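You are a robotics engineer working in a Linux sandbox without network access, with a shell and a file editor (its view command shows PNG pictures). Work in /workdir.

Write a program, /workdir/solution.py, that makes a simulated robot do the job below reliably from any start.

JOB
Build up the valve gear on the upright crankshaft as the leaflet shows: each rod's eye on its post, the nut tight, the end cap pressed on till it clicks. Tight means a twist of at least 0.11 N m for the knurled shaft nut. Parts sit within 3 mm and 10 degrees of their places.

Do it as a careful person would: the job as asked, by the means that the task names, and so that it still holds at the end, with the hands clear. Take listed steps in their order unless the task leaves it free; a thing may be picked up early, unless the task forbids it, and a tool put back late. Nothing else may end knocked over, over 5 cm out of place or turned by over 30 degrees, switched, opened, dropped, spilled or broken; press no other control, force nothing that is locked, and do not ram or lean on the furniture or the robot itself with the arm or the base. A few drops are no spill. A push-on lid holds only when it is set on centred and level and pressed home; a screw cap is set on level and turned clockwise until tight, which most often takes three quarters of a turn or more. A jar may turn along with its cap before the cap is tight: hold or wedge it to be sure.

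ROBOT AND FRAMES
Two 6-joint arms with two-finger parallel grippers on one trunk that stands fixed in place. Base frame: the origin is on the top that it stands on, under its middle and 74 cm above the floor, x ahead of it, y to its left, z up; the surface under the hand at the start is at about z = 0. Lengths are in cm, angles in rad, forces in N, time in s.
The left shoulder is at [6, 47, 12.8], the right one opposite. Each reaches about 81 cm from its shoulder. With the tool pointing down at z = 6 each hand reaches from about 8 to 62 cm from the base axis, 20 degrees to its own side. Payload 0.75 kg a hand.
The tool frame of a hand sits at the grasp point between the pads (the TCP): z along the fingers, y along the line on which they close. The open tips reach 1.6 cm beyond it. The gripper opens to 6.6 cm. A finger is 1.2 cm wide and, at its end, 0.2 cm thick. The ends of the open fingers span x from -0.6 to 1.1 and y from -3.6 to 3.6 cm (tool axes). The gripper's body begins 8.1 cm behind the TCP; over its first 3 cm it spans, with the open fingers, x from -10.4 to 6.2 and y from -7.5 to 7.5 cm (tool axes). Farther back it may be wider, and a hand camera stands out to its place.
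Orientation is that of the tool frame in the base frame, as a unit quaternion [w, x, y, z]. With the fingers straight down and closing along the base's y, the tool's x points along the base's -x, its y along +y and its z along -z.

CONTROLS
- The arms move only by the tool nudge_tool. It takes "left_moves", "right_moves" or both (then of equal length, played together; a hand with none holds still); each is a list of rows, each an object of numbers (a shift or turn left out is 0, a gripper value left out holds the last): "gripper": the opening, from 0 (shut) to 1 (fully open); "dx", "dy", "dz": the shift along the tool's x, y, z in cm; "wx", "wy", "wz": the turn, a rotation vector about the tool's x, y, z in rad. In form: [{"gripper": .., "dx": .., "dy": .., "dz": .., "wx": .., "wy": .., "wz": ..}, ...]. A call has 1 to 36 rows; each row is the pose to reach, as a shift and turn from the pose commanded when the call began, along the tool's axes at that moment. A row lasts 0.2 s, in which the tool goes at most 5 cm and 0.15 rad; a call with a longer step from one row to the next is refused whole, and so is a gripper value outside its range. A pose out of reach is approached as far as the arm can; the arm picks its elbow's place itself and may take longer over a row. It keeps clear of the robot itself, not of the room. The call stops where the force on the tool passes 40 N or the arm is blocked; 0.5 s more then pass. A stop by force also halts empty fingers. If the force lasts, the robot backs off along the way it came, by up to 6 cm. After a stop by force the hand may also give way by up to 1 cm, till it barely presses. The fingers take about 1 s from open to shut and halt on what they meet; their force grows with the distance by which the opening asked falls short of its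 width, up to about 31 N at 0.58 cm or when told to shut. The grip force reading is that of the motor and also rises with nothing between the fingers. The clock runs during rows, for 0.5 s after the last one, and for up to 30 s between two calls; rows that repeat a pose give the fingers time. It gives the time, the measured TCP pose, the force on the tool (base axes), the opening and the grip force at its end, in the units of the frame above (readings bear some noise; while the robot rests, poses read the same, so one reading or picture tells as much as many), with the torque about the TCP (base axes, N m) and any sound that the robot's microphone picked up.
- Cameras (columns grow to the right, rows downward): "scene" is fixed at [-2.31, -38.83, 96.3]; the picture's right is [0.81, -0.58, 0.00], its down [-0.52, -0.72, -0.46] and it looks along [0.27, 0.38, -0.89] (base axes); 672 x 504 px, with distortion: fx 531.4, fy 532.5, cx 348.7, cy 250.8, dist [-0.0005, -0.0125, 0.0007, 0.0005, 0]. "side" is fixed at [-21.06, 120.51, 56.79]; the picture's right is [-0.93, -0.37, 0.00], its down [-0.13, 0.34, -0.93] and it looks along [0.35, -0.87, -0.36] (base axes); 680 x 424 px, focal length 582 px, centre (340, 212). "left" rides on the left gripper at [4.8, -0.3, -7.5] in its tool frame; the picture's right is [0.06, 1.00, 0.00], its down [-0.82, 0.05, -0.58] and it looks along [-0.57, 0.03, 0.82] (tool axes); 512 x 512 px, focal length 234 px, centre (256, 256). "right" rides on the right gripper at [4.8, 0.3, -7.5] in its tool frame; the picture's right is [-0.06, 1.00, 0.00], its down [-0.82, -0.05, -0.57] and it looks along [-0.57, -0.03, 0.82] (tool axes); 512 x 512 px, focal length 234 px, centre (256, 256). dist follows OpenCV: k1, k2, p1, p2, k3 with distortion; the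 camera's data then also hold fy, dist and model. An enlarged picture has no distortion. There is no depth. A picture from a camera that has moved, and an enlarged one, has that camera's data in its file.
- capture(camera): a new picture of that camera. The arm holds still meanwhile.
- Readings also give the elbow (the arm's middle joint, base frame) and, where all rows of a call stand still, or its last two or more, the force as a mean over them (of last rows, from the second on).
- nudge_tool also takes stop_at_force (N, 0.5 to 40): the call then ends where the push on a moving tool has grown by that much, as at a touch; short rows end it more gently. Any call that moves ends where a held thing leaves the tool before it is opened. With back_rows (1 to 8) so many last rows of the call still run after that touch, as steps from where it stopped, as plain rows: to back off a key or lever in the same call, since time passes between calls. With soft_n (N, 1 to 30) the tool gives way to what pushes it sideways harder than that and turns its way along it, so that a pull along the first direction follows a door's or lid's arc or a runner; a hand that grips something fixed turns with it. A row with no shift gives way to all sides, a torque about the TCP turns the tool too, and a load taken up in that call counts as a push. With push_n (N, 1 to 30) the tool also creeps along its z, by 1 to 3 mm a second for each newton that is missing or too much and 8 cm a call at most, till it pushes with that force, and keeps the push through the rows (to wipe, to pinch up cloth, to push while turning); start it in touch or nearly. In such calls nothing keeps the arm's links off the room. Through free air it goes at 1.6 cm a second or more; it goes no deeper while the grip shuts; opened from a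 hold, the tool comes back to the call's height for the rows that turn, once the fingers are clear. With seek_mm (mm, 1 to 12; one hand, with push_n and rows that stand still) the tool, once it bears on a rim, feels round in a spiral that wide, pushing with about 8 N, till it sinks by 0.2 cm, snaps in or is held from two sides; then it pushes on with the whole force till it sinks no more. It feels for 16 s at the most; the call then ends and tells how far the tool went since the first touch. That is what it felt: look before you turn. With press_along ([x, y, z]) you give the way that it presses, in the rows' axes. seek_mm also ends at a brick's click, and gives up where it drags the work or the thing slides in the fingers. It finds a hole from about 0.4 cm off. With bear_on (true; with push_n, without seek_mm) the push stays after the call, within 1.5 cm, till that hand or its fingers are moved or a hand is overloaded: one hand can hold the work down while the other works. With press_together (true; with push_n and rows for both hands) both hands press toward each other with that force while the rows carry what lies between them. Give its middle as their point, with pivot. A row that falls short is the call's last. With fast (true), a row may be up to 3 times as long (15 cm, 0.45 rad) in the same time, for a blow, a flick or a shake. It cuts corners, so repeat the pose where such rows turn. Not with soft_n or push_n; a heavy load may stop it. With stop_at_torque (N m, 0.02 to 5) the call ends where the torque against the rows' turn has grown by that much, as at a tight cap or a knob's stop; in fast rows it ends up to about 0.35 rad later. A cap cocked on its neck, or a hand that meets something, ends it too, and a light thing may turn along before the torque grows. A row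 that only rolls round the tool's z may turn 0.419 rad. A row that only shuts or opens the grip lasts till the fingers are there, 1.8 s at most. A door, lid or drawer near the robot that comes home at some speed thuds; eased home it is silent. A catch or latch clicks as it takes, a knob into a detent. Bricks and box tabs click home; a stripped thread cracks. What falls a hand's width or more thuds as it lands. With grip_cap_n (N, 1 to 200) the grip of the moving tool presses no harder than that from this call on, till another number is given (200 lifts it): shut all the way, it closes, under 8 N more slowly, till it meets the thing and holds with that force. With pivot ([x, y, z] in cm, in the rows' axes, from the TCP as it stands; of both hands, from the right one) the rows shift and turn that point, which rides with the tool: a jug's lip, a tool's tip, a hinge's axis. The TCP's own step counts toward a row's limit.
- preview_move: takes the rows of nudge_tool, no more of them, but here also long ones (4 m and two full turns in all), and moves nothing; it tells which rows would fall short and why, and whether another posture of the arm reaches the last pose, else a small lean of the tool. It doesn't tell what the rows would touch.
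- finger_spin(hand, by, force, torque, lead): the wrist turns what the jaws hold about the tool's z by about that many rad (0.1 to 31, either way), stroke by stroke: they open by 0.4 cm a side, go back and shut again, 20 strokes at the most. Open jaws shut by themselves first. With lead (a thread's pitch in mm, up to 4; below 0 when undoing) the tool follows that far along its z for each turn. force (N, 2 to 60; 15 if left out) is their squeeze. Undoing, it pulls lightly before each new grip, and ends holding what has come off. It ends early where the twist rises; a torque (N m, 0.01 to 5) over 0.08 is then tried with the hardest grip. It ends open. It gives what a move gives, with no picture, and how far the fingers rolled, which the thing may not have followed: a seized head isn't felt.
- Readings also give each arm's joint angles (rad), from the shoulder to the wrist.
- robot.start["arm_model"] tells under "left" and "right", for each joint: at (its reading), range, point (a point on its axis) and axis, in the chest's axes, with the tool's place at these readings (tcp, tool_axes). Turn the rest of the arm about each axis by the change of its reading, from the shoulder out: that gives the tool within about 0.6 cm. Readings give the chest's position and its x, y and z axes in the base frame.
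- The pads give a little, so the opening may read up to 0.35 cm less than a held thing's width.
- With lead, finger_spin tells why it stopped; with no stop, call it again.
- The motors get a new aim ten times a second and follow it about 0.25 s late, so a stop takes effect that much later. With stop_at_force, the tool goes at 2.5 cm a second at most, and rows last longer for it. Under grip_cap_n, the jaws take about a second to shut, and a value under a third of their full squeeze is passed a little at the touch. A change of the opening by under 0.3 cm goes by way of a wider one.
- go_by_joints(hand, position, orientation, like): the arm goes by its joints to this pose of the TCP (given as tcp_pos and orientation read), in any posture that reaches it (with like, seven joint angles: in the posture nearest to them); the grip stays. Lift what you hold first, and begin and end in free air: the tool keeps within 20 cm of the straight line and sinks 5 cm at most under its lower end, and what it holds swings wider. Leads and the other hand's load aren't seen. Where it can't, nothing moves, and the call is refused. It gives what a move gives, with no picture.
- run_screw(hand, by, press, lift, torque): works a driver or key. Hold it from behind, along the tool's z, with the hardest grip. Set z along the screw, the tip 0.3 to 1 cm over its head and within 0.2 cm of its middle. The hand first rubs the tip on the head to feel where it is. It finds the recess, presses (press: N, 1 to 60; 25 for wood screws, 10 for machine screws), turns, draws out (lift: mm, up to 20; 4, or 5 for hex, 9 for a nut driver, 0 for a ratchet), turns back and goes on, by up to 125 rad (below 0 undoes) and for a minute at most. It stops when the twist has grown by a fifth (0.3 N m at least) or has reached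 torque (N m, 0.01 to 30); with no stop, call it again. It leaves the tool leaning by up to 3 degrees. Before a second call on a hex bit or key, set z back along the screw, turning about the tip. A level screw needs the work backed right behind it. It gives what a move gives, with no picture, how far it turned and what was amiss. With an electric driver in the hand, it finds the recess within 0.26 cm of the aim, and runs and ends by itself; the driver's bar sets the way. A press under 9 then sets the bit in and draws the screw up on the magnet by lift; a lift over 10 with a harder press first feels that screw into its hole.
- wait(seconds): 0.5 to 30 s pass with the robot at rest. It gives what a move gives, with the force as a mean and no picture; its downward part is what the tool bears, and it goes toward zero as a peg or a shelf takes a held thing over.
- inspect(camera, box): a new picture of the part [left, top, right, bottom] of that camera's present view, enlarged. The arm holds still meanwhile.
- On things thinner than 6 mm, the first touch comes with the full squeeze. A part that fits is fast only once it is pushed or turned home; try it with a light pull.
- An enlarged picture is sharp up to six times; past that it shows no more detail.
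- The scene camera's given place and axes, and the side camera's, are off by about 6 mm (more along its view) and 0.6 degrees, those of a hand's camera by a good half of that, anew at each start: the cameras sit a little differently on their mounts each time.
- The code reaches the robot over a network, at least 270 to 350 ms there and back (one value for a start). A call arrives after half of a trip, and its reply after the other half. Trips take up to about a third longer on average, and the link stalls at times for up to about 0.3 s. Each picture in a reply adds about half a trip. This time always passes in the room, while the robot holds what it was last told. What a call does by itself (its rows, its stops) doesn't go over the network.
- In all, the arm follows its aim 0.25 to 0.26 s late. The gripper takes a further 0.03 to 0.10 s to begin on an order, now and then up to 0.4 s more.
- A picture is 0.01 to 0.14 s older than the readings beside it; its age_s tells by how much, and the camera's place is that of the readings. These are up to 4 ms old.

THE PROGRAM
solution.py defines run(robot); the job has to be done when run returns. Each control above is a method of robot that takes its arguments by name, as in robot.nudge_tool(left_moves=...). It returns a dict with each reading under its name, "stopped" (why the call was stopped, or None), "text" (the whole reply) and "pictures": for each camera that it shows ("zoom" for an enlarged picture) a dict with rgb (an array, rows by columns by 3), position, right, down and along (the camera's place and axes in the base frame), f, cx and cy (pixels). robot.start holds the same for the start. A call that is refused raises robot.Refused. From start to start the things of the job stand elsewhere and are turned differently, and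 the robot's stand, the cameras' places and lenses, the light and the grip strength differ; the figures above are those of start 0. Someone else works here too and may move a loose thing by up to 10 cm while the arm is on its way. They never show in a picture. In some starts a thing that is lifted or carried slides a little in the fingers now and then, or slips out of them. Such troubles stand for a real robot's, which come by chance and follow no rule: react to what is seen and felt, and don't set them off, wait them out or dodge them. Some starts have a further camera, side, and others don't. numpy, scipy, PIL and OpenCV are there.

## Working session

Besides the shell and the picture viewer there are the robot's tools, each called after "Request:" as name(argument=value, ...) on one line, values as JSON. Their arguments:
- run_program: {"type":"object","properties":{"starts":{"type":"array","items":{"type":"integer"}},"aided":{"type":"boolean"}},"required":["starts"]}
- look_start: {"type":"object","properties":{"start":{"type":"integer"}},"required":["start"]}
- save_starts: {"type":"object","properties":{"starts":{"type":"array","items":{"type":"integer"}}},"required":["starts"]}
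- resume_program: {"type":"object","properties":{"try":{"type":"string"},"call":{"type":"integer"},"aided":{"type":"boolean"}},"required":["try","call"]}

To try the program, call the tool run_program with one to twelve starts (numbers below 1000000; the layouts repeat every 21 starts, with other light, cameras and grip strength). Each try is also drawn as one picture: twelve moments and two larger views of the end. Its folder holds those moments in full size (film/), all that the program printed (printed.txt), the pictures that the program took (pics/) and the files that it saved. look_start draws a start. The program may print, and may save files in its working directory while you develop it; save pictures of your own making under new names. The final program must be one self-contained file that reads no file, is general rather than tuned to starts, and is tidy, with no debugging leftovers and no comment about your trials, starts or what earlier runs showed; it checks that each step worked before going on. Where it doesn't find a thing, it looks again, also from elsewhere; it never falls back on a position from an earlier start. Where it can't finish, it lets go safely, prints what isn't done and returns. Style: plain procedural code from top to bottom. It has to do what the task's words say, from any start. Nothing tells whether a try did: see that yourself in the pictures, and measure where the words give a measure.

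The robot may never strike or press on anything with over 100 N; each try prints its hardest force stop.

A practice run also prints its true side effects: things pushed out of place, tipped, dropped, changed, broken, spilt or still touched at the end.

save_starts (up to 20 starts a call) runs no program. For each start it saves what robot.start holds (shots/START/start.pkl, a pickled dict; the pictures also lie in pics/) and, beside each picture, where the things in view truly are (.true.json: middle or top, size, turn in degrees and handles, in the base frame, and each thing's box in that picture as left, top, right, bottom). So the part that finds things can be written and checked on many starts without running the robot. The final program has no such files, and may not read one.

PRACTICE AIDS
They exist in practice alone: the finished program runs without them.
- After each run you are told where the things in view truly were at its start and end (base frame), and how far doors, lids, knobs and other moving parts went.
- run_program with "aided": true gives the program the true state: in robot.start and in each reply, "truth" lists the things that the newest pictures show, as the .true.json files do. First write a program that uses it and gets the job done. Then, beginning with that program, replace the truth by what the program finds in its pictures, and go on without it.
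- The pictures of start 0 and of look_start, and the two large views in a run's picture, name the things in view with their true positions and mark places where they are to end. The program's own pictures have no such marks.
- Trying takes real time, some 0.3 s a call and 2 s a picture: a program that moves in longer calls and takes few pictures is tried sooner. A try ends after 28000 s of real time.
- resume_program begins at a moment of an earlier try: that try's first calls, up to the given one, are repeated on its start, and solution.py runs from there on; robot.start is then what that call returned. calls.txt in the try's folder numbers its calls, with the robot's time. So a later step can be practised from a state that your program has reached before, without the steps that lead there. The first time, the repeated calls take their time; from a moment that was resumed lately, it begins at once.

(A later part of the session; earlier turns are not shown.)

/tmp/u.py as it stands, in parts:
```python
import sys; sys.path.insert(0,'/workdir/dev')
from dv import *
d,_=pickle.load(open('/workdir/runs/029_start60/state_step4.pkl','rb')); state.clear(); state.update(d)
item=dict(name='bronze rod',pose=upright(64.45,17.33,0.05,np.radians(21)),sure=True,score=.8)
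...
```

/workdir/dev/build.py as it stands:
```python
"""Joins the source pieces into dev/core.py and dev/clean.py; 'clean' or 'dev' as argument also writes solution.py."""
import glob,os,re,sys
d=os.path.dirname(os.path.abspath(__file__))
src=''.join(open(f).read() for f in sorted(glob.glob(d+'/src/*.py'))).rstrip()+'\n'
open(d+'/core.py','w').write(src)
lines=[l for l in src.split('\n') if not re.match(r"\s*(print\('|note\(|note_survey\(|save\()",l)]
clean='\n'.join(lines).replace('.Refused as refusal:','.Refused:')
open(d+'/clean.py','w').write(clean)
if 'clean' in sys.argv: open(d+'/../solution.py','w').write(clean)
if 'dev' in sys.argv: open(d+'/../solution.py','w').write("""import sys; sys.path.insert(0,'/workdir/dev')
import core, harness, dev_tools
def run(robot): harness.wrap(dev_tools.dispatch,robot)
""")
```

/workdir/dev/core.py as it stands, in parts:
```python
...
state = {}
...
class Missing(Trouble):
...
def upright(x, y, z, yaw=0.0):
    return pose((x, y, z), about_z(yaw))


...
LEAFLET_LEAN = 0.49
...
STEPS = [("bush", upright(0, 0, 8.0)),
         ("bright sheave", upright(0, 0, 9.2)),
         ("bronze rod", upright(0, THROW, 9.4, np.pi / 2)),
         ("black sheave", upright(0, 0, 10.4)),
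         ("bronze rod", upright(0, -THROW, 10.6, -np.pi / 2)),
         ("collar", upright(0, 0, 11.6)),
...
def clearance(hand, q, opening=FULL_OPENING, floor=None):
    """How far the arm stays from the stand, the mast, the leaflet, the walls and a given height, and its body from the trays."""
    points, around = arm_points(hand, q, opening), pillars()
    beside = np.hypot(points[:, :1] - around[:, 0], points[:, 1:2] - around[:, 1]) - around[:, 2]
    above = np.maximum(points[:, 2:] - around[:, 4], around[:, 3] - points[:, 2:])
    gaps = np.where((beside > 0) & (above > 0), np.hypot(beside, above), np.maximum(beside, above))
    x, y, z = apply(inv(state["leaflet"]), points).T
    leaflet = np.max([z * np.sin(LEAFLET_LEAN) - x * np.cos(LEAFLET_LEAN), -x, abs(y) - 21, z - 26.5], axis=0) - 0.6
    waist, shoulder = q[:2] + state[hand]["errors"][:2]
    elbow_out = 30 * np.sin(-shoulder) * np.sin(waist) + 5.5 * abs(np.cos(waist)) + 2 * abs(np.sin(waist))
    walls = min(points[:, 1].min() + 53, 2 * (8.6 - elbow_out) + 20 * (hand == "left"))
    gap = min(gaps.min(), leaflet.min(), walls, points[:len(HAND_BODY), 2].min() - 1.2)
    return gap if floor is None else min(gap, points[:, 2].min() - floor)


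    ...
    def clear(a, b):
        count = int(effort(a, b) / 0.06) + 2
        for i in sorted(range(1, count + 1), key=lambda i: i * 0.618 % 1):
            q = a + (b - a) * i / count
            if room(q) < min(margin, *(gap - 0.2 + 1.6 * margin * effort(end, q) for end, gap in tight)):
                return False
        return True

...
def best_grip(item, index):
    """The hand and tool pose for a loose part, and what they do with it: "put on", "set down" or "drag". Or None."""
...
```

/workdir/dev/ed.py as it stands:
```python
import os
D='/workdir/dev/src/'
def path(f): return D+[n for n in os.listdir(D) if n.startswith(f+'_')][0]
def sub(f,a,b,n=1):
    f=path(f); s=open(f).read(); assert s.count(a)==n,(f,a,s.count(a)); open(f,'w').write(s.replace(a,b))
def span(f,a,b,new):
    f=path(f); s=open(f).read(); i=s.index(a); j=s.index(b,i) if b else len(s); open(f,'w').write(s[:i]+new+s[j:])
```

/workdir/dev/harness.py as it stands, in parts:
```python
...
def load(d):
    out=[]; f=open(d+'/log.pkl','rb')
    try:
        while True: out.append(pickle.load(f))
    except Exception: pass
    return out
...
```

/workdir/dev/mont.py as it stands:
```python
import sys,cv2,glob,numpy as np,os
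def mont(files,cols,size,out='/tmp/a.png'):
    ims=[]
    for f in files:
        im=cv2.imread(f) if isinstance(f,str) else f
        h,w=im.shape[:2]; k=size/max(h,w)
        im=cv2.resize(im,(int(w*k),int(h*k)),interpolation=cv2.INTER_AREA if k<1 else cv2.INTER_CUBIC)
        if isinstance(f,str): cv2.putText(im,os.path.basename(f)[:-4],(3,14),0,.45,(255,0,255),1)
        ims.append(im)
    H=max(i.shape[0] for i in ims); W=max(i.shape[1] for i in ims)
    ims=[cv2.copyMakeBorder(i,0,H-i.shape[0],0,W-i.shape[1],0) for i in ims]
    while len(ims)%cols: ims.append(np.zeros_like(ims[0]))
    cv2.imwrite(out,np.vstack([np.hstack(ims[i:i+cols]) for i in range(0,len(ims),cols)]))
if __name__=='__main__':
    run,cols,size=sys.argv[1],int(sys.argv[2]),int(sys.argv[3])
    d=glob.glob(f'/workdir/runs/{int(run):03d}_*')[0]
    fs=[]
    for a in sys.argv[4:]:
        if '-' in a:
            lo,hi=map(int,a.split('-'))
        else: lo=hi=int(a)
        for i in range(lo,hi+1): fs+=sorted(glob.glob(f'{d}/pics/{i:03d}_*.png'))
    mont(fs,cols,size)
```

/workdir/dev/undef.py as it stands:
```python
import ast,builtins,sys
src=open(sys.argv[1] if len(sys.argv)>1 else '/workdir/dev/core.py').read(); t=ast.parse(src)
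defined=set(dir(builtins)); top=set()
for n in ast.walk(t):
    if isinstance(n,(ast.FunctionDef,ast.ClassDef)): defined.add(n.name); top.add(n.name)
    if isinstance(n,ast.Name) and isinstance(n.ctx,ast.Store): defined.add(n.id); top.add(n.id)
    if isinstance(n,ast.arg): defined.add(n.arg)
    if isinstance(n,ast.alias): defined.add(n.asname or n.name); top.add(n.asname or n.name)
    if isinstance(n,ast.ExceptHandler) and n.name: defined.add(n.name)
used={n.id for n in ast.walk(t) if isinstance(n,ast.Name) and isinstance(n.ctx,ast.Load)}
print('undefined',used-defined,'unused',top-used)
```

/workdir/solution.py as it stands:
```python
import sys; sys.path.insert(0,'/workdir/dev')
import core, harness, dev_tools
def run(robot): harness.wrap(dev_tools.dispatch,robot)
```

View /tmp/a.png

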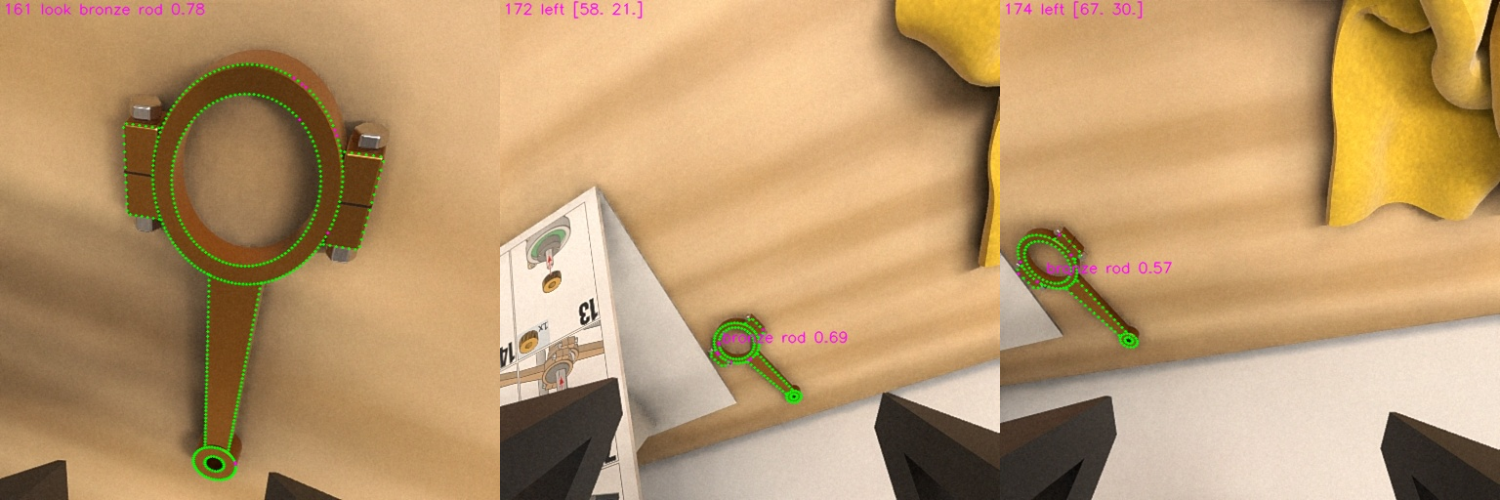

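```bash
cd /workdir; grep -h -E "take flywheel right|take bronze rod left (drag|set)" runs/029_start71/out.txt runs/027_start50/out.txt runs/027_start39/out.txt runs/024_start39/out.txt | cut -c1-150; python3 - <<'E'
import sys; sys.path.insert(0,'dev')
from ed import *
sub('e','''    leaflet = np.max([z * np.sin(LEAFLET_LEAN) - x * np.cos(LEAFLET_LEAN), -x, abs(y) - 21, z - 26.5], axis=0) - 0.6
''','''    off_face = z * np.sin(LEAFLET_LEAN) - x * np.cos(LEAFLET_LEAN)
    leaflet = np.max([off_face, -off_face - 4, -x, abs(y) - 21, z - 26.5], axis=0) - 0.6
''')
E
python3 dev/build.py; python3 /tmp/u.py | head -6; cat > /tmp/cov.py <<'E'
import sys; sys.path.insert(0,'/workdir/dev')
from dv import *
d,_=pickle.load(open('/workdir/runs/029_start60/state_step4.pkl','rb')); state.clear(); state.update(d)
state['loose']=[]; state['clutter']=np.zeros((0,2))
name=sys.argv[1].replace('_',' '); idx=[n for n,_ in STEPS].index(name)
for y in np.arange(29,13,-2.):
    row=''
    for x in np.arange(52,71,2.):
        r=best_grip(dict(name=name,pose=upright(x,y,0,0.37),sure=True,score=.8),idx); row+=' '+('.' if r is None else r[2][0])
    print(name,y,row,flush=True)
E
export OMP_NUM_THREADS=1; (python3 /tmp/cov.py bronze_rod > /tmp/c1 & python3 /tmp/cov.py black_sheave > /tmp/c2; wait); cat /tmp/c1 /tmp/c2
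```

```text
[323] take flywheel right set down [ 23.921 -38.958   0.063] tilt 0.00 lean 0.25 gap 1.00 
[519] take flywheel right set down [ 23.932 -33.184   0.049] tilt 0.00 lean 0.25 gap 1.00 
[181] take bronze rod left set down [61.495 20.682  0.025] tilt 0.00 lean 0.60 gap 1.00 
[198] take bronze rod left drag [64.764 20.478  0.081] tilt 0.00 lean 0.50 gap 1.00 
[214] take bronze rod left set down [59.534 22.675  0.083] tilt 0.00 lean 0.15 gap 1.00 
[382] take flywheel right set down [ 36.764 -36.646   0.078] tilt 0.00 lean 0.00 gap 1.00 
[52.  -6.5  0. ] 0.06981317007977318
(np.float64(1.29), 280, np.float64(-0.7), [np.float64(3.41), np.float64(3.41), np.float64(1.29)], array([0.28, 1.05, 0.7 , 0.69, 1.17, 1.81]))
(np.float64(1.07), 290, np.float64(-0.7), [np.float64(3.42), np.float64(3.42), np.float64(1.29)], array([0.3 , 0.95, 0.92, 0.69, 0.97, 1.9 ]))
(np.float64(0.81), 300, np.float64(-0.7), [np.float64(3.45), np.float64(3.45), np.float64(1.29)], array([0.33, 0.87, 1.06, 0.66, 0.79, 2.04]))
(np.float64(-0.11), 310, np.float64(-0.7), [np.float64(3.53), np.float64(3.53), np.float64(1.29)], array([0.37, 0.82, 1.16, 0.58, 0.64, 2.25]))
(np.float64(-0.24), 300, np.float64(-0.5), [np.float64(2.39), np.float64(2.39), np.float64(2.39)], array([0.37, 0.96, 0.8 , 0.36, 1.04, 2.33]))
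bronze rod 29.0  p p p p s s s s s s
bronze rod 27.0  p p p p s s s s s s
bronze rod 25.0  p p p p s s s s s s
bronze rod 23.0  p p s s s s s s s s
bronze rod 21.0  s s s s s s s d s s
bronze rod 19.0  s d d d d d d d d d
bronze rod 17.0  s d . . d d d d d .
bronze rod 15.0  . . . . . . . . . .
black sheave 29.0  p p p p p s s s s s
black sheave 27.0  p p p p p s s s s s
black sheave 25.0  p p p p p s s s s s
black sheave 23.0  p p p p s s s s s s
black sheave 21.0  p p s s s s s s s s
black sheave 19.0  p s s s s s s s s s
black sheave 17.0  s . . s . . s s s .
black sheave 15.0  . . . . . . . . . .
```

```bash
cd /workdir; cat > /tmp/cov.py <<'E'
import sys; sys.path.insert(0,'/workdir/dev')
from dv import *
d,_=pickle.load(open('/workdir/runs/029_start60/state_step4.pkl','rb')); state.clear(); state.update(d)
state['loose']=[]; state['clutter']=np.zeros((0,2)); rng=np.random.default_rng(0)
name=sys.argv[1].replace('_',' '); idx=[n for n,_ in STEPS].index(name)
print('     ',' '.join('%2d'%y for y in abs(np.arange(54,-53,-4))))
for x in np.arange(66,-3,-4.):
    row=''
    for y in np.arange(54,-53,-4.):
        if x>52 and -27<y<14: row+='  L'; continue
        r=best_grip(dict(name=name,pose=upright(x,y,0,rng.uniform(0,6.3)),sure=True,score=.8),idx); row+='  '+('.' if r is None else r[2][0])
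    print('%4d '%x+row,flush=True)
E
export OMP_NUM_THREADS=1; time (timeout 500 python3 /tmp/cov.py bronze_rod > /tmp/c1 & timeout 500 python3 /tmp/cov.py collar > /tmp/c2; wait); cat /tmp/c1 /tmp/c2
```

```text
      54 50 46 42 38 34 30 26 22 18 14 10  6  2  2  6 10 14 18 22 26 30 34 38 42 46 50
  66   p  s  s  s  s  s  s  s  d  d  .  L  L  L  L  L  L  L  L  L  L  d  s  s  s  s  d
  62   p  p  p  s  p  p  p  s  s  d  .  L  L  L  L  L  L  L  L  L  L  s  s  s  s  s  d
  58   p  p  p  p  s  p  p  p  s  s  .  L  L  L  L  L  L  L  L  L  L  d  s  s  s  s  d
  54   p  p  p  p  p  p  p  p  s  s  .  L  L  L  L  L  L  L  L  L  L  d  s  s  s  s  d
  50   p  p  p  p  p  s  p  p  p  s  .  s  .  s  s  d  s  s  s  d  d  s  s  s  s  s  d
  46   p  p  s  p  p  p  p  p  s  p  p  p  s  s  s  s  s  s  s  s  s  s  s  s  s  s  d
  42   p  p  p  p  p  p  p  p  p  p  s  s  s  p  s  s  s  s  s  s  s  s  s  s  s  s  d
  38   p  s  p  p  p  p  p  s  p  d  s  d  d  d  s  s  s  s  s  s  s  s  s  s  s  s  d
  34   p  p  p  p  p  p  p  s  s  s  .  .  .  d  s  s  s  s  s  s  s  s  s  s  s  s  d
  30   p  p  p  s  p  p  p  p  p  p  .  .  .  s  s  s  s  s  s  s  s  s  s  s  s  s  s
  26   p  p  p  p  p  p  p  s  p  d  d  .  d  s  s  p  s  s  s  s  s  s  s  s  s  s  d
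  22   s  s  p  p  p  p  p  p  p  p  s  s  s  s  s  p  s  s  s  s  s  s  s  s  s  d  .
  18   s  s  .  p  s  p  p  p  p  p  p  p  p  p  p  s  s  s  s  s  s  s  s  .  s  .  s
  14   .  .  .  .  s  p  p  p  p  p  p  p  p  p  p  p  s  s  s  s  s  s  s  s  .  .  .
  10   s  .  .  .  s  s  p  p  p  p  p  p  p  p  d  p  p  p  s  s  s  s  s  .  .  .  .
   6   .  .  .  .  .  s  p  p  s  p  s  p  s  .  .  s  s  s  s  s  s  s  s  .  .  .  .
   2   .  .  .  .  s  s  p  p  p  p  p  s  s  .  .  s  d  s  s  s  s  s  .  .  .  .  .
  -2   s  .  .  s  s  p  p  s  p  p  p  p  .  .  .  s  s  s  s  s  s  s  s  .  .  .  .
      54 50 46 42 38 34 30 26 22 18 14 10  6  2  2  6 10 14 18 22 26 30 34 38 42 46 50
  66   s  s  s  s  s  s  s  s  s  s  .  L  L  L  L  L  L  L  L  L  L  s  s  s  s  s  s
  62   p  p  p  p  p  p  p  s  s  s  .  L  L  L  L  L  L  L  L  L  L  s  s  s  s  s  s
  58   p  p  p  p  p  p  p  p  p  s  .  L  L  L  L  L  L  L  L  L  L  s  s  s  s  s  s
  54   p  p  p  p  p  p  p  p  p  s  .  L  L  L  L  L  L  L  L  L  L  s  s  s  s  s  s
  50   p  p  p  p  p  p  p  p  p  p  .  .  .  .  s  s  s  s  s  s  s  s  s  s  s  s  s
  46   p  p  p  p  p  p  p  p  p  p  p  p  p  s  s  s  s  s  s  s  s  s  s  s  s  s  s
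  42   p  p  p  p  p  p  p  p  p  p  p  p  p  p  s  s  s  s  s  s  s  s  s  s  s  s  s
  38   p  p  p  p  p  p  p  p  p  p  s  s  s  p  s  s  s  s  s  s  s  s  s  s  s  s  s
  34   p  p  p  p  p  p  p  p  p  s  s  .  s  s  p  s  s  s  s  s  s  s  s  s  s  s  s
  30   p  p  p  p  p  p  p  p  p  s  .  .  .  s  s  p  s  s  s  s  s  s  s  s  s  s  s
  26   p  p  p  p  p  p  p  p  p  s  s  s  s  s  p  p  s  s  s  s  s  s  s  s  s  s  s
  22   p  p  p  p  p  p  p  p  p  p  p  s  s  p  p  p  s  s  s  s  s  s  s  s  s  s  s
  18   p  s  s  p  p  p  p  p  p  p  p  p  p  p  p  p  p  s  s  s  s  s  s  s  s  s  s
  14   s  s  .  s  s  p  p  p  p  p  p  p  p  p  p  p  p  s  s  s  s  s  s  s  s  .  .
  10   .  .  .  .  s  s  p  p  p  p  p  p  p  s  p  p  p  s  s  s  s  s  s  s  .  .  .
   6   .  .  .  .  s  s  p  p  p  p  p  p  s  .  .  s  p  s  s  s  s  s  s  s  .  .  .
   2   .  .  .  .  s  s  p  p  p  p  p  s  .  .  .  .  s  s  s  s  s  s  s  s  .  .  .
  -2   s  s  .  s  s  p  p  p  p  p  p  s  .  .  .  .  s  s  s  s  s  s  s  s  s  .  .
real	2m43.302s
user	3m8.485s
sys	0m0.120s
```

```bash
cd /workdir && python3 dev/build.py clean && python3 dev/undef.py; python3 -m py_compile solution.py && wc solution.py && grep -n "print(" solution.py | head -40; grep -nE "note\(|save\(|open\(|pickle|truth" solution.py | head
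```

```text
undefined {'note_survey', 'note', 'save'} unused {'run', '_'}
  2174  13869 105436 solution.py
2166:        print("Not done, because %s: %s." % (trouble, ", ".join(parts_left())))
2174:            print("The %s hand is not parked, because %s." % (hand, trouble))
```

```bash
cd /workdir && diff dev/clean_029.py solution.py; ls runs | tail -15
```

```text
773c773,774
<     leaflet = np.max([z * np.sin(LEAFLET_LEAN) - x * np.cos(LEAFLET_LEAN), -x, abs(y) - 21, z - 26.5], axis=0) - 0.6
---
>     off_face = z * np.sin(LEAFLET_LEAN) - x * np.cos(LEAFLET_LEAN)
>     leaflet = np.max([off_face, -off_face - 4, -x, abs(y) - 21, z - 26.5], axis=0) - 0.6
028_start222
028_start47
028_start52
029_start57
029_start58
029_start59
029_start60
029_start61
029_start62
029_start63
029_start64
029_start65
029_start66
029_start68
029_start71
```

```bash
cd /workdir && sed -n 1,560p solution.py
```

```text
from itertools import islice

import numpy as np
import cv2
from numpy.linalg import inv, norm
from scipy import fft, ndimage
from scipy.spatial import cKDTree
from scipy.spatial.transform import Rotation

HANDS = ("left", "right")
UP, HEAD_DOWN = np.array([0.0, 0.0, 1.0]), np.diag([1.0, -1, -1])
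state = {}


class Trouble(Exception):
    """A step that could not be done."""


class Missing(Trouble):
    """A part that a search of the whole table did not turn up."""


# ---------------------------------------------------------------- geometry

def turn(vector):
    return cv2.Rodrigues(np.array(vector, float))[0]


def angles(R):
    return Rotation.from_matrix(R).as_rotvec()


def pose(place=(0, 0, 0), R=np.eye(3)):
    T = np.eye(4)
    T[:3, :3], T[:3, 3] = R, place
    return T


def about_z(a):
    c, s = np.cos(a), np.sin(a)
    return np.array([[c, -s, 0], [s, c, 0], [0, 0, 1]])


def about_y(a):
    c, s = np.cos(a), np.sin(a)
    return np.array([[c, 0, s], [0, 1, 0], [-s, 0, c]])


def upright(x, y, z, yaw=0.0):
    return pose((x, y, z), about_z(yaw))


def to_vector(T):
    return np.r_[T[:3, 3], angles(T[:3, :3])]


def to_pose(vector):
    return pose(vector[:3], turn(vector[3:]))


def apply(T, points):
    return np.asarray(points, float) @ T[:3, :3].T + T[:3, 3]


def shifted(T, shift):
    return pose(shift) @ T


def heading(T):
    return np.arctan2(T[1, 0], T[0, 0])


def tilt(T):
    return np.arccos(np.clip(T[2, 2], -1, 1))


def wrap(a):
    return (a + np.pi) % (2 * np.pi) - np.pi


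def between(A, B, t):
    return pose(A[:3, 3] + t * (B[:3, 3] - A[:3, 3]), A[:3, :3] @ turn(t * angles(A[:3, :3].T @ B[:3, :3])))


# ---------------------------------------------------------------- the arms

SIDE = {"left": 1, "right": -1}
SHOULDER = {hand: np.array([6.0, 47.0 * SIDE[hand], 12.8]) for hand in HANDS}
UPPER_ARM, ELBOW_SET, FOREARM, WRIST_TO_TCP = np.hypot(30, 6), np.arctan2(6, 30), 30.0, 19.97
JOINT_LOW = np.array([-2.9, -1.7, 0.45, -1.5, 0.2, -2.93])
JOINT_HIGH = np.array([2.9, 1.1, 2.98, 1.5, 2.08, 2.93])
FRICTION = np.array([1.7, 11, 7.7, 4, 4.7, 4]) / 1000
SAG = np.array([0, 14.4, 7.9, 0, 0, 0]) / 1000
MOUNT = {"left": to_pose([4.78, -0.294, -7.37, -0.4899, -0.4606, 1.4596]),
         "right": to_pose([4.80, 0.297, -7.37, -0.4682, -0.4977, 1.5748])}
TIP = 1.6
PINCH = np.array([0.3, 0, 1.55])
FULL_OPENING = 6.6


def links(hand, q):
    """Tool pose, elbow and wrist at the joint angles q."""
    s = SIDE[hand]
    R = about_z(-s * q[0]) @ about_y(q[1])
    elbow = SHOULDER[hand] + R @ [6, 0, 30]
    R = R @ about_y(q[2])
    wrist = elbow + R[:, 2] * FOREARM
    R = R @ about_z(-s * q[3]) @ about_y(q[4]) @ about_z(-s * q[5])
    return pose(wrist + R[:, 2] * WRIST_TO_TCP, R), elbow, wrist


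def joints(hand, T):
    """Joint angles for a tool pose, with the elbow up; the arm is straight where it falls short."""
    s = SIDE[hand]
    w = T[:3, 3] - T[:3, 2] * WRIST_TO_TCP - SHOULDER[hand]
    waist = np.arctan2(w[1], w[0])
    bend = np.arccos(np.clip((w @ w - UPPER_ARM ** 2 - FOREARM ** 2) / (2 * UPPER_ARM * FOREARM), -1, 1))
    lift = np.arctan2(norm(w[:2]), w[2]) - np.arctan2(FOREARM * np.sin(bend), UPPER_ARM + FOREARM * np.cos(bend))
    M = (about_z(waist) @ about_y(lift + bend)).T @ T[:3, :3]
    return np.array([-s * waist, lift - ELBOW_SET, bend + ELBOW_SET, -s * np.arctan2(M[1, 2], M[0, 2]),
                     np.arccos(np.clip(M[2, 2], -1, 1)), -s * np.arctan2(M[2, 1], -M[2, 0])])


def solve(hand, T):
    """The joint readings at which the tool truly has the pose T, or None if it is out of reach."""
    true = joints(hand, T)
    q = true - state[hand]["errors"][:6]
    if true[2] < ELBOW_SET + 0.1 or (q < JOINT_LOW).any() or (q > JOINT_HIGH).any():
        return None
    return q


def tool_pose(hand, q=None):
    return links(hand, (state[hand]["q"] if q is None else q) + state[hand]["errors"][:6])[0]


def camera_mount(hand):
    return to_pose(state[hand]["errors"][6:]) @ MOUNT[hand]


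def camera_pose(hand, q=None):
    return tool_pose(hand, q) @ camera_mount(hand)


def outward(hand, point):
    way = np.r_[np.asarray(point, float)[:2] - SHOULDER[hand][:2], 0]
    return way / norm(way)


def hand_down(hand, place, yaw, lean=0.0):
    """Fingers down, the camera's side toward yaw, the tips swung away from the shoulder by lean."""
    swing = turn(lean * np.cross(outward(hand, place), UP))
    return pose(place, swing @ about_z(yaw) @ HEAD_DOWN)


def take_readings(reply):
    state["reply"] = reply
    state["clicked"] |= any(sound in str(reply.get("heard")) for sound in ("snap", "click"))
    for hand in HANDS:
        w, x, y, z = reply[hand + "_orientation"]
        T = pose(reply[hand + "_tcp_pos"], Rotation.from_quat([x, y, z, w]).as_matrix())
        state[hand].update(read=T, q=joints(hand, T), width=reply[hand + "_grip_width"])


def begin(robot):
    state.clear()
    state.update(robot=robot, built=0, sightings=[], clutter=np.zeros((0, 2)), loose=[], hunches=[], doubted=[], shunned=[],
                 leads=[], mishap=False, carrier=None, turned=0.0, clicked=False, dice=np.random.default_rng(1))
    for hand in HANDS:
        state[hand] = {"errors": np.zeros(12), "sag": SAG.copy(), "holds": None, "held": np.eye(4), "opening": FULL_OPENING,
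                       "shut": False, "adrift": False, "bias": np.zeros(3),
                       "lens": {key: robot.start["pictures"][hand][key] for key in ("f", "cx", "cy")}}
    take_readings(robot.start)
    for hand in HANDS:
        state[hand].update(aim=state[hand]["q"], first=state[hand]["q"])


def relaxed(hand):
    """The aim at which no joint leans against its friction."""
    return state[hand]["q"] - state[hand]["sag"]


def check_stop(hand):
    """Ends the step if a move was cut short or the arm met something; the robot's aim is then no longer the one noted here."""
    why = state["reply"]["stopped"] or next((key for key in state["reply"] if "out of reach" in key or "leant on" in key), None)
    state[hand]["adrift"] = bool(why)
    if why:
        state[hand]["aim"] = relaxed(hand)
        raise Trouble("the %s arm was stopped: %s" % (hand, why))


def has_lost(hand):
    """Whether the fingers have shut past the part that they held, on nothing or on the shaft."""
    name = state[hand]["holds"]
    return name is not None and state[hand]["width"] < min(PARTS[name]["width"] - 0.4, 2 * SHAFT_RADIUS + 0.05)


def command(hand, aims, opening=None, **options):
    """Plays joint aims as rows."""
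    arm = state[hand]
    arm["shut"] = arm["shut"] if opening is None else opening == 0
    while aims:
        batch, aims = aims[:36], aims[36:]
        origin = inv(links(hand, arm["aim"])[0])
        rows = [dict(zip(("dx", "dy", "dz", "wx", "wy", "wz"), to_vector(origin @ links(hand, q)[0]).tolist()))
                for q in batch]
        if opening is not None:
            rows[0]["gripper"] = float(np.clip(opening / FULL_OPENING, 0, 1))
        reply = state["robot"].nudge_tool(**{hand + "_moves": rows}, **options)
        take_readings(reply)
        arm["aim"] = batch[-1]
        check_stop(hand)


def subdivide(hand, path, speed):
    """Cuts a joint path into steps that one row each can make."""
    out = []
    for a, b in zip(path, path[1:]):
        marks = [links(hand, a + (b - a) * t)[0] for t in np.linspace(0, 1, 9)]
        steps = np.array([to_vector(inv(A) @ B) for A, B in zip(marks, marks[1:])])
        count = int(np.ceil(8 * max(norm(steps[:, :3], axis=1).max() / speed, norm(steps[:, 3:], axis=1).max() / 0.14)))
        out += [a + (b - a) * (i + 1) / max(count, 1) for i in range(max(count, 1))]
    return out


def follow(hand, path, speed=4.5, opening=None, free=True, rest=1, **options):
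    """Moves through joint readings; each joint is aimed past its goal by what friction and sag will hold back."""
    arm = state[hand]
    start, last, way, aims = arm["q"], arm["q"], np.zeros(6), [arm["aim"]]
    for q in path:
        moving = abs(q - last) > 0.001
        way, last = np.where(moving, np.sign(q - last), way), np.where(moving, q, last)
        if len(aims) == 1:
            aims.append(relaxed(hand) + way * FRICTION)
        aims.append(last - arm["sag"] + way * FRICTION)
    command(hand, subdivide(hand, aims, speed) + aims[-1:] * rest, opening, **options)
    if has_lost(hand):
        raise Trouble("the %s has slipped out of the fingers" % arm["holds"])
    if free:
        arm["sag"] = np.clip(arm["sag"] + 0.3 * (abs(last - start) > 0.012) * (arm["q"] - last), SAG - 0.02, SAG + 0.02)


def swing(hand, q):
    """Goes joint by joint to the readings q."""
    arm = state[hand]
    aim = np.clip(q - arm["sag"] + np.sign(q - arm["q"]) * FRICTION, JOINT_LOW - 0.03, JOINT_HIGH + 0.03)
    T = links(hand, aim)[0]
    try:
        take_readings(state["robot"].go_by_joints(hand=hand, position=T[:3, 3].tolist(), like=np.insert(aim, 2, 0).tolist(),
                                                  orientation=np.roll(Rotation.from_matrix(T[:3, :3]).as_quat(), 1).tolist()))
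    except state["robot"].Refused:
        follow(hand, [q])
    else:
        arm["aim"] = aim
        check_stop(hand)


def straight(hand, start, goal, step=2.0):
    """Joint readings along the straight way between two tool poses, or None if that way is out of reach."""
    change = to_vector(inv(start) @ goal)
    count = int(np.ceil(max(norm(change[:3]) / step, norm(change[3:]) / 0.13, 1)))
    path = [solve(hand, between(start, goal, (i + 1) / count)) for i in range(count)]
    if path[-1] is None or sum(q is None for q in path) > 2:
        return None
    path = [q for q in path if q is not None]
    return None if any(abs(a[5] - b[5]) > 1 for a, b in zip([joints(hand, start)] + path, path)) else path


def slide(hand, goal, speed=2.0, **options):
    path = straight(hand, tool_pose(hand), goal, speed * 0.7)
    if path is None:
        raise Trouble("a place is out of reach")
    follow(hand, path, speed, **options)


def trimmed(hand, goal, held):
    """Joint readings that bring what rides on the tool to the place and heading of goal, by shoulder and wrist alone."""
    def miss(q):
        T = tool_pose(hand, q) @ held
        return np.r_[(T - goal)[:3, 3], wrap(heading(T) - heading(goal))]

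    q, free = state[hand]["q"].copy(), [1, 3, 4, 5]
    for _ in range(3):
        J = np.array([(miss(q + 1e-5 * np.eye(6)[i]) - miss(q)) / 1e-5 for i in free]).T
        q[free] -= np.linalg.solve(J, miss(q))
    return q


def home_in(hand, goal, held, across, height, yaw, tries=6):
    """Corrects, joint by joint, what is off by more than these tolerances; a joint that sticks is aimed farther."""
    more, tolerance = np.zeros(6), np.array([1, height / 42, 1, across / 21, across / 21, yaw])
    for _ in range(tries):
        now = state[hand]["q"]
        miss = trimmed(hand, goal, held) - now
        miss[abs(miss) < tolerance] = 0
        if not miss.any():
            break
        more = np.where(more * miss > 0, more, 0)
        follow(hand, [now + miss + more], 1.0, free=False)
        more += 0.004 * np.sign(miss) * (abs(state[hand]["q"] - now) < 0.5 * abs(miss))


def roll(hand, by, step=0.4, **options):
    """Turns the tool about its z, clockwise from above, as far as the wrist allows; returns how far."""
    arm, sign = state[hand], -SIDE[hand]
    before = arm["q"][5]
    by = sign * (np.clip(arm["aim"][5] + sign * by, JOINT_LOW[5] + 0.05, JOINT_HIGH[5] - 0.05) - arm["aim"][5])
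    rows = [{"wz": float(a)} for a in np.linspace(0, by, int(abs(by) / step) + 2)[1:]]
    take_readings(state["robot"].nudge_tool(**{hand + "_moves": rows}, **options))
    arm["aim"] = arm["aim"] + sign * by * np.eye(6)[5]
    check_stop(hand)
    return sign * (arm["q"][5] - before)


def twist(hand):
    return -state[hand]["read"][:3, 2] @ state["reply"][hand + "_torque"]


def grip(hand, opening, rows=2, **options):
    command(hand, [relaxed(hand)] * rows, opening, **options)

# ---------------------------------------------------------------- fitting shapes to pictures
# A model is a dict. Its "solids" are upright prisms (outline, bottom, top, which edges show),
# the outline a disc or a convex polygon. Its "marks" are further rings and lines.

def disc(x, y, r):
    return np.array([x, y, r], float)


def box(x0, x1, y0, y1):
    return np.array([[x0, y0], [x1, y0], [x1, y1], [x0, y1]], float)


def ring(x, y, r, z, step, start=0.0, end=2 * np.pi):
    n = max(10, int(r * (end - start) / step))
    a = start + (np.arange(n) + 0.5) / n * (end - start)
    c, s = np.cos(a), np.sin(a)
    return np.stack([x + r * c, y + r * s, np.full(n, z)], 1), np.stack([-s, c, np.zeros(n)], 1)


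def line(a, b, step):
    a, b = np.array(a, float), np.array(b, float)
    n = max(2, int(norm(b - a) / step))
    return a + np.outer((np.arange(n) + 0.5) / n, b - a), np.tile((b - a) / norm(b - a), (n, 1))


def outline(shape, low, high, which, eye, step):
    """Points and directions on the top, bottom and side edges of a prism, seen from eye."""
    out = []
    if shape.ndim == 1:
        x, y, r = shape
        a = np.arctan2(eye[1] - y, eye[0] - x)
        half = np.arccos(min(r / max(np.hypot(eye[0] - x, eye[1] - y), 1e-6), 1))
        if "t" in which:
            out.append(ring(x, y, r, high, step))
        if (half > 0.1 or eye[2] < low) and "b" in which:
            out.append(ring(x, y, r, low, step, *((a - half, a + half) if eye[2] > low else ())))
        if half > 0.1 and "s" in which:
            for b in (a - half, a + half):
                out.append(line([x + r * np.cos(b), y + r * np.sin(b), low],
                                [x + r * np.cos(b), y + r * np.sin(b), high], 2 * step))
        return out
    ends = np.roll(shape, -1, 0)
    front = (ends - shape)[:, 1] * (eye[0] - shape[:, 0]) > (ends - shape)[:, 0] * (eye[1] - shape[:, 1])
    for a, b, near, turning in zip(shape, ends, front, front != np.roll(front, 1)):
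        if "t" in which:
            out.append(line([*a, high], [*b, high], 1.5 * step))
        if "b" in which and near:
            out.append(line([*a, low], [*b, low], 1.5 * step))
        if "s" in which and turning:
            out.append(line([*a, low], [*a, high], 2 * step))
    return out


def hidden(points, eye, solids):
    out = np.zeros(len(points), bool)
    ray = eye - points
    rise = np.where(abs(ray[:, 2]) < 1e-6, 1e-6, ray[:, 2])
    for shape, low, high, _ in solids:
        a, b = (low + 0.01 - points[:, 2]) / rise, (high - 0.01 - points[:, 2]) / rise
        enter, leave = np.maximum(np.minimum(a, b), 0), np.minimum(np.maximum(a, b), 1)
        if shape.ndim == 1:
            e = points[:, :2] - shape[:2]
            t = np.clip(-(e * ray[:, :2]).sum(1) / ((ray[:, :2] ** 2).sum(1) + 1e-9), enter, leave)
            out |= (enter < leave) & (norm(e + t[:, None] * ray[:, :2], axis=1) < shape[2] - 0.012)
        else:
            side = np.roll(shape, -1, 0) - shape
            normal = side[:, ::-1] * [1, -1] / norm(side, axis=1)[:, None]
            speed = ray[:, :2] @ normal.T
            t = -(points[:, :2] @ normal.T - (shape * normal).sum(1) + 0.012) / np.where(abs(speed) < 1e-9, 1e-9, speed)
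            out |= (np.maximum(enter, np.where(speed < 0, t, 0).max(1))
                    < np.minimum(leave, np.where(speed >= 0, t, 1).min(1)))
    return out


def edges(model, eye, step):
    """Points and directions on the edges of a model that can be seen from eye."""
    pieces = [piece for solid in model["solids"] for piece in outline(*solid, eye, step)]
    for mark in model["marks"]:
        pieces.append(ring(*mark[:4], step, *mark[4:]) if np.ndim(mark[0]) == 0 else line(*mark, step))
    points, ways = np.vstack([p for p, _ in pieces]), np.vstack([w for _, w in pieces])
    seen = ~hidden(points, eye, model["solids"])
    return points[seen], ways[seen]


def given_pose(picture):
    u, _, v = np.linalg.svd(np.array([picture["right"], picture["down"], picture["along"]], float).T)
    return pose(picture["position"], u @ v)


def pixels(picture, points):
    """Column and row of points given in the camera's frame."""
    flat = points[..., :2] / np.maximum(points[..., 2:], 0.1)
    return flat * [picture["f"], picture.get("fy", picture["f"])] + [picture["cx"] - 0.5, picture["cy"] - 0.5]


def inside(picture, at, margin=3):
    rows, columns = picture["rgb"].shape[:2]
    return (at > margin).all(-1) & (at[..., 0] < columns - 1 - margin) & (at[..., 1] < rows - 1 - margin)


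def tones(picture, blur):
    if ("tones", blur) not in picture:
        picture["tones", blur] = cv2.GaussianBlur(picture["rgb"].astype(np.float32) + 25, (0, 0), blur)
    return picture["tones", blur]


def tones_at(picture, points, blur):
    at = pixels(picture, points).astype(np.float32)
    return cv2.remap(tones(picture, blur), at, None, cv2.INTER_LINEAR, borderMode=cv2.BORDER_REPLICATE)


def crossings(picture, model, T, reach, step, blur, covered):
    """Where, and how strongly, the picture has edges across each edge point of the model at pose T."""
    points, ways = edges(model, inv(T)[:3, 3], step)
    seen = apply(T, points)
    at = pixels(picture, seen)
    along = pixels(picture, apply(T, points + 0.01 * ways)) - at
    length = norm(along, axis=1)
    use = inside(picture, at) & (length * seen[:, 2] / picture["f"] > 0.002) & (seen[:, 2] > 1)
    if covered is not None:
        use &= ~covered(seen)
    if not use.any():
        return None
    points, at, along = points[use], at[use], along[use] / length[use, None]
    across = along[:, ::-1] * [-1, 1]
    s = np.arange(-reach - 1, reach + 1.01, 0.5 if reach <= 5 else 1.0)
    profile = 0
    for k in (-2 * blur, 0, 2 * blur):
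        grid = ((at + k * along)[:, None] + s[:, None] * across[:, None]).astype(np.float32)
        profile = profile + cv2.remap(tones(picture, blur), grid, None, cv2.INTER_CUBIC, borderMode=cv2.BORDER_REPLICATE)
    profile = profile / profile.mean(1, keepdims=True)
    slope = norm(profile[:, 2:] - profile[:, :-2], axis=2) / (s[2] - s[0]) * blur / 1.21
    a, b, c = slope[:, :-2], slope[:, 1:-1], slope[:, 2:]
    peak = (b > a) & (b >= c)
    where = s[2:-2] + (s[1] - s[0]) * 0.5 * (a - c) / np.minimum(a - 2 * b + c, -1e-9) * peak
    b = b * peak
    strength = b * b / (b * b + 0.03 ** 2) * (0.3 + b / (b.max(1, keepdims=True) + 1e-9)) / 1.3
    return points, at, across, where, strength


def nearest_edge(where, strength, now, spread):
    weight = strength * np.exp(-0.5 * ((where - now[:, None]) / spread) ** 2)
    total = weight.sum(1)
    return (weight * where).sum(1) / (total + 1e-12), total / (total + 0.15)


def fit(pictures, model, T, reach=8, step=0.1, prior=(3, 3, 3, 0.3, 0.3, 0.3), covered=None, finest=0.8):
    """Refines the pose T of a model in a camera's frame; prior is how far it may be off, in its own axes.
    Returns the pose, the share of edges that were found and the pose's covariance."""
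    back, stiffness, spread = inv(T), 1 / np.square(prior), reach / 1.5
    while True:
        coarse = 2 if spread >= 3 else 1
        found = [(p, crossings(p, model, T, int(np.ceil(max(3, 2.5 * spread))), step * coarse, 0.7 * coarse, covered))
                 for p in pictures]
        found = [(p, *c) for p, c in found if c is not None]
        if not found:
            return T, 0.0, np.diag(1 / stiffness)
        for _ in range(4):
            H, pull, weights = np.diag(stiffness), -stiffness * to_vector(back @ T), []
            for picture, points, at, across, where, strength in found:
                seen = apply(T, points)
                now = ((pixels(picture, seen) - at) * across).sum(1)
                edge, weight = nearest_edge(where, strength, now, spread)
                a = np.c_[across, -(across * seen[:, :2]).sum(1) / seen[:, 2]] * (picture["f"] / seen[:, 2:]) @ T[:3, :3]
                J = np.c_[a, np.cross(points, a)]
                H = H + J.T @ (J * weight[:, None]) / (2 * spread) ** 2
                pull = pull + J.T @ (weight * (edge - now)) / (2 * spread) ** 2
                weights.append(weight)
            T = T @ to_pose(np.linalg.solve(H, pull))
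        if spread <= finest:
            return T, np.concatenate(weights).mean(), inv(H)
        spread = max(finest, spread / 1.6)


def edge_field(view):
    """A field whose size tells how clear an edge is and whose phase is twice the direction across it."""
    view = np.log(view)
    slope = (cv2.Sobel(view, -1, 1, 0) + 1j * cv2.Sobel(view, -1, 0, 1)) / 8
    field = (slope * slope).mean(2)
    return (field / (abs(field) + 0.025 ** 2)).astype(np.complex64)


def plan_view(picture, camera, centre, size, cell, covered=None):
    """The picture's edge field as seen from above, laid on the level plane through centre."""
    ticks = (np.arange(size) - size // 2) * cell
    seen = apply(inv(camera), np.stack([*np.meshgrid(ticks, ticks), np.zeros((size, size))], -1) + centre)
    shrink = picture["f"] * cell / norm(camera[:3, 3] - centre)
    field = edge_field(tones_at(picture, seen, round(max(0.7, 0.4 * shrink), 1))) * inside(picture, pixels(picture, seen), 2)
    if covered is not None:
        marked = abs(field) > 0.12
        field[marked] *= ~covered(seen[marked])
    return field


def smooth_spectrum(field, cells):
    rows, columns = (fft.fftfreq(n).astype(np.float32) ** 2 for n in field.shape)
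    return fft.fft2(field) * np.exp(-20 * cells ** 2 * (rows[:, None] + columns))


def stamp(model, camera, centre, place, size, cell):
    """The edge field that a model at place would give in a plan view, with its centre in the first cell."""
    eye = camera[:3, 3]
    points, ways = edges(model, apply(inv(place), eye), 0.6 * cell)
    flat = []
    for p in (apply(place, points), apply(place, points + 0.01 * ways)):
        p = eye + (p - eye) * (centre[2] - eye[2]) / (p[:, 2:] - eye[2]) - centre
        flat.append((p[:, 0] + 1j * p[:, 1]) / cell)
    along = flat[1] - flat[0]
    at, along = (a[abs(along) > 0.003 / cell] for a in (flat[0], along))
    field = np.zeros((size, size), np.complex64)
    field[np.rint(at.imag).astype(int) % size, np.rint(at.real).astype(int) % size] = -(along / abs(along)) ** 2
    return field


def match_map(spectrum, model, camera, centre, place, cell):
    """For each shift of the model from place, the share of its edges that the plan view has."""
    field = stamp(model, camera, centre, place, len(spectrum), cell)
    return fft.ifft2(spectrum * np.conj(fft.fft2(field))).real / max(np.count_nonzero(field), 1)


# ---------------------------------------------------------------- the stand and the parts
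# The stand's frame lies on the table under the shaft, x toward the back post, y toward the left post.
# A part's frame lies under its bore, with the bore's flat toward -x, like the shaft's; a rod's eye is at +x.

SHAFT_RADIUS, SHAFT_FLAT, SHAFT_FOOT, SHOULDER_TOP, STUD_RADIUS, STUD_TOP = 0.595, 0.457, 8.0, 17.1, 0.388, 19.65
POSTS = {"left": (0, 7.6, 9.4), "right": (0, -7.6, 10.6), "back": (6.2, 0, 12.9)}
PLATE_TOP, RIM_TOP, PIN_LENGTH = 1.3, 1.3, 1.2
LEAFLET_LEAN = 0.49
BORE, BORE_FLAT, THROW = 0.624, 0.486, 0.4
PLATE = {"solids": [(box(-4.78, 7.75, -9.46, 9.46), 0, PLATE_TOP, "t"), (disc(0, 0, 1.95), PLATE_TOP, 2.1, "b")], "marks": []}


def flat_ring(radius, flat, z):
    half = np.arccos(flat / radius)
    width = radius * np.sin(half)
    return [(0, 0, radius, z, np.pi + half, 3 * np.pi - half), ((-flat, -width, z), (-flat, width, z))]


def bare_stand():
```

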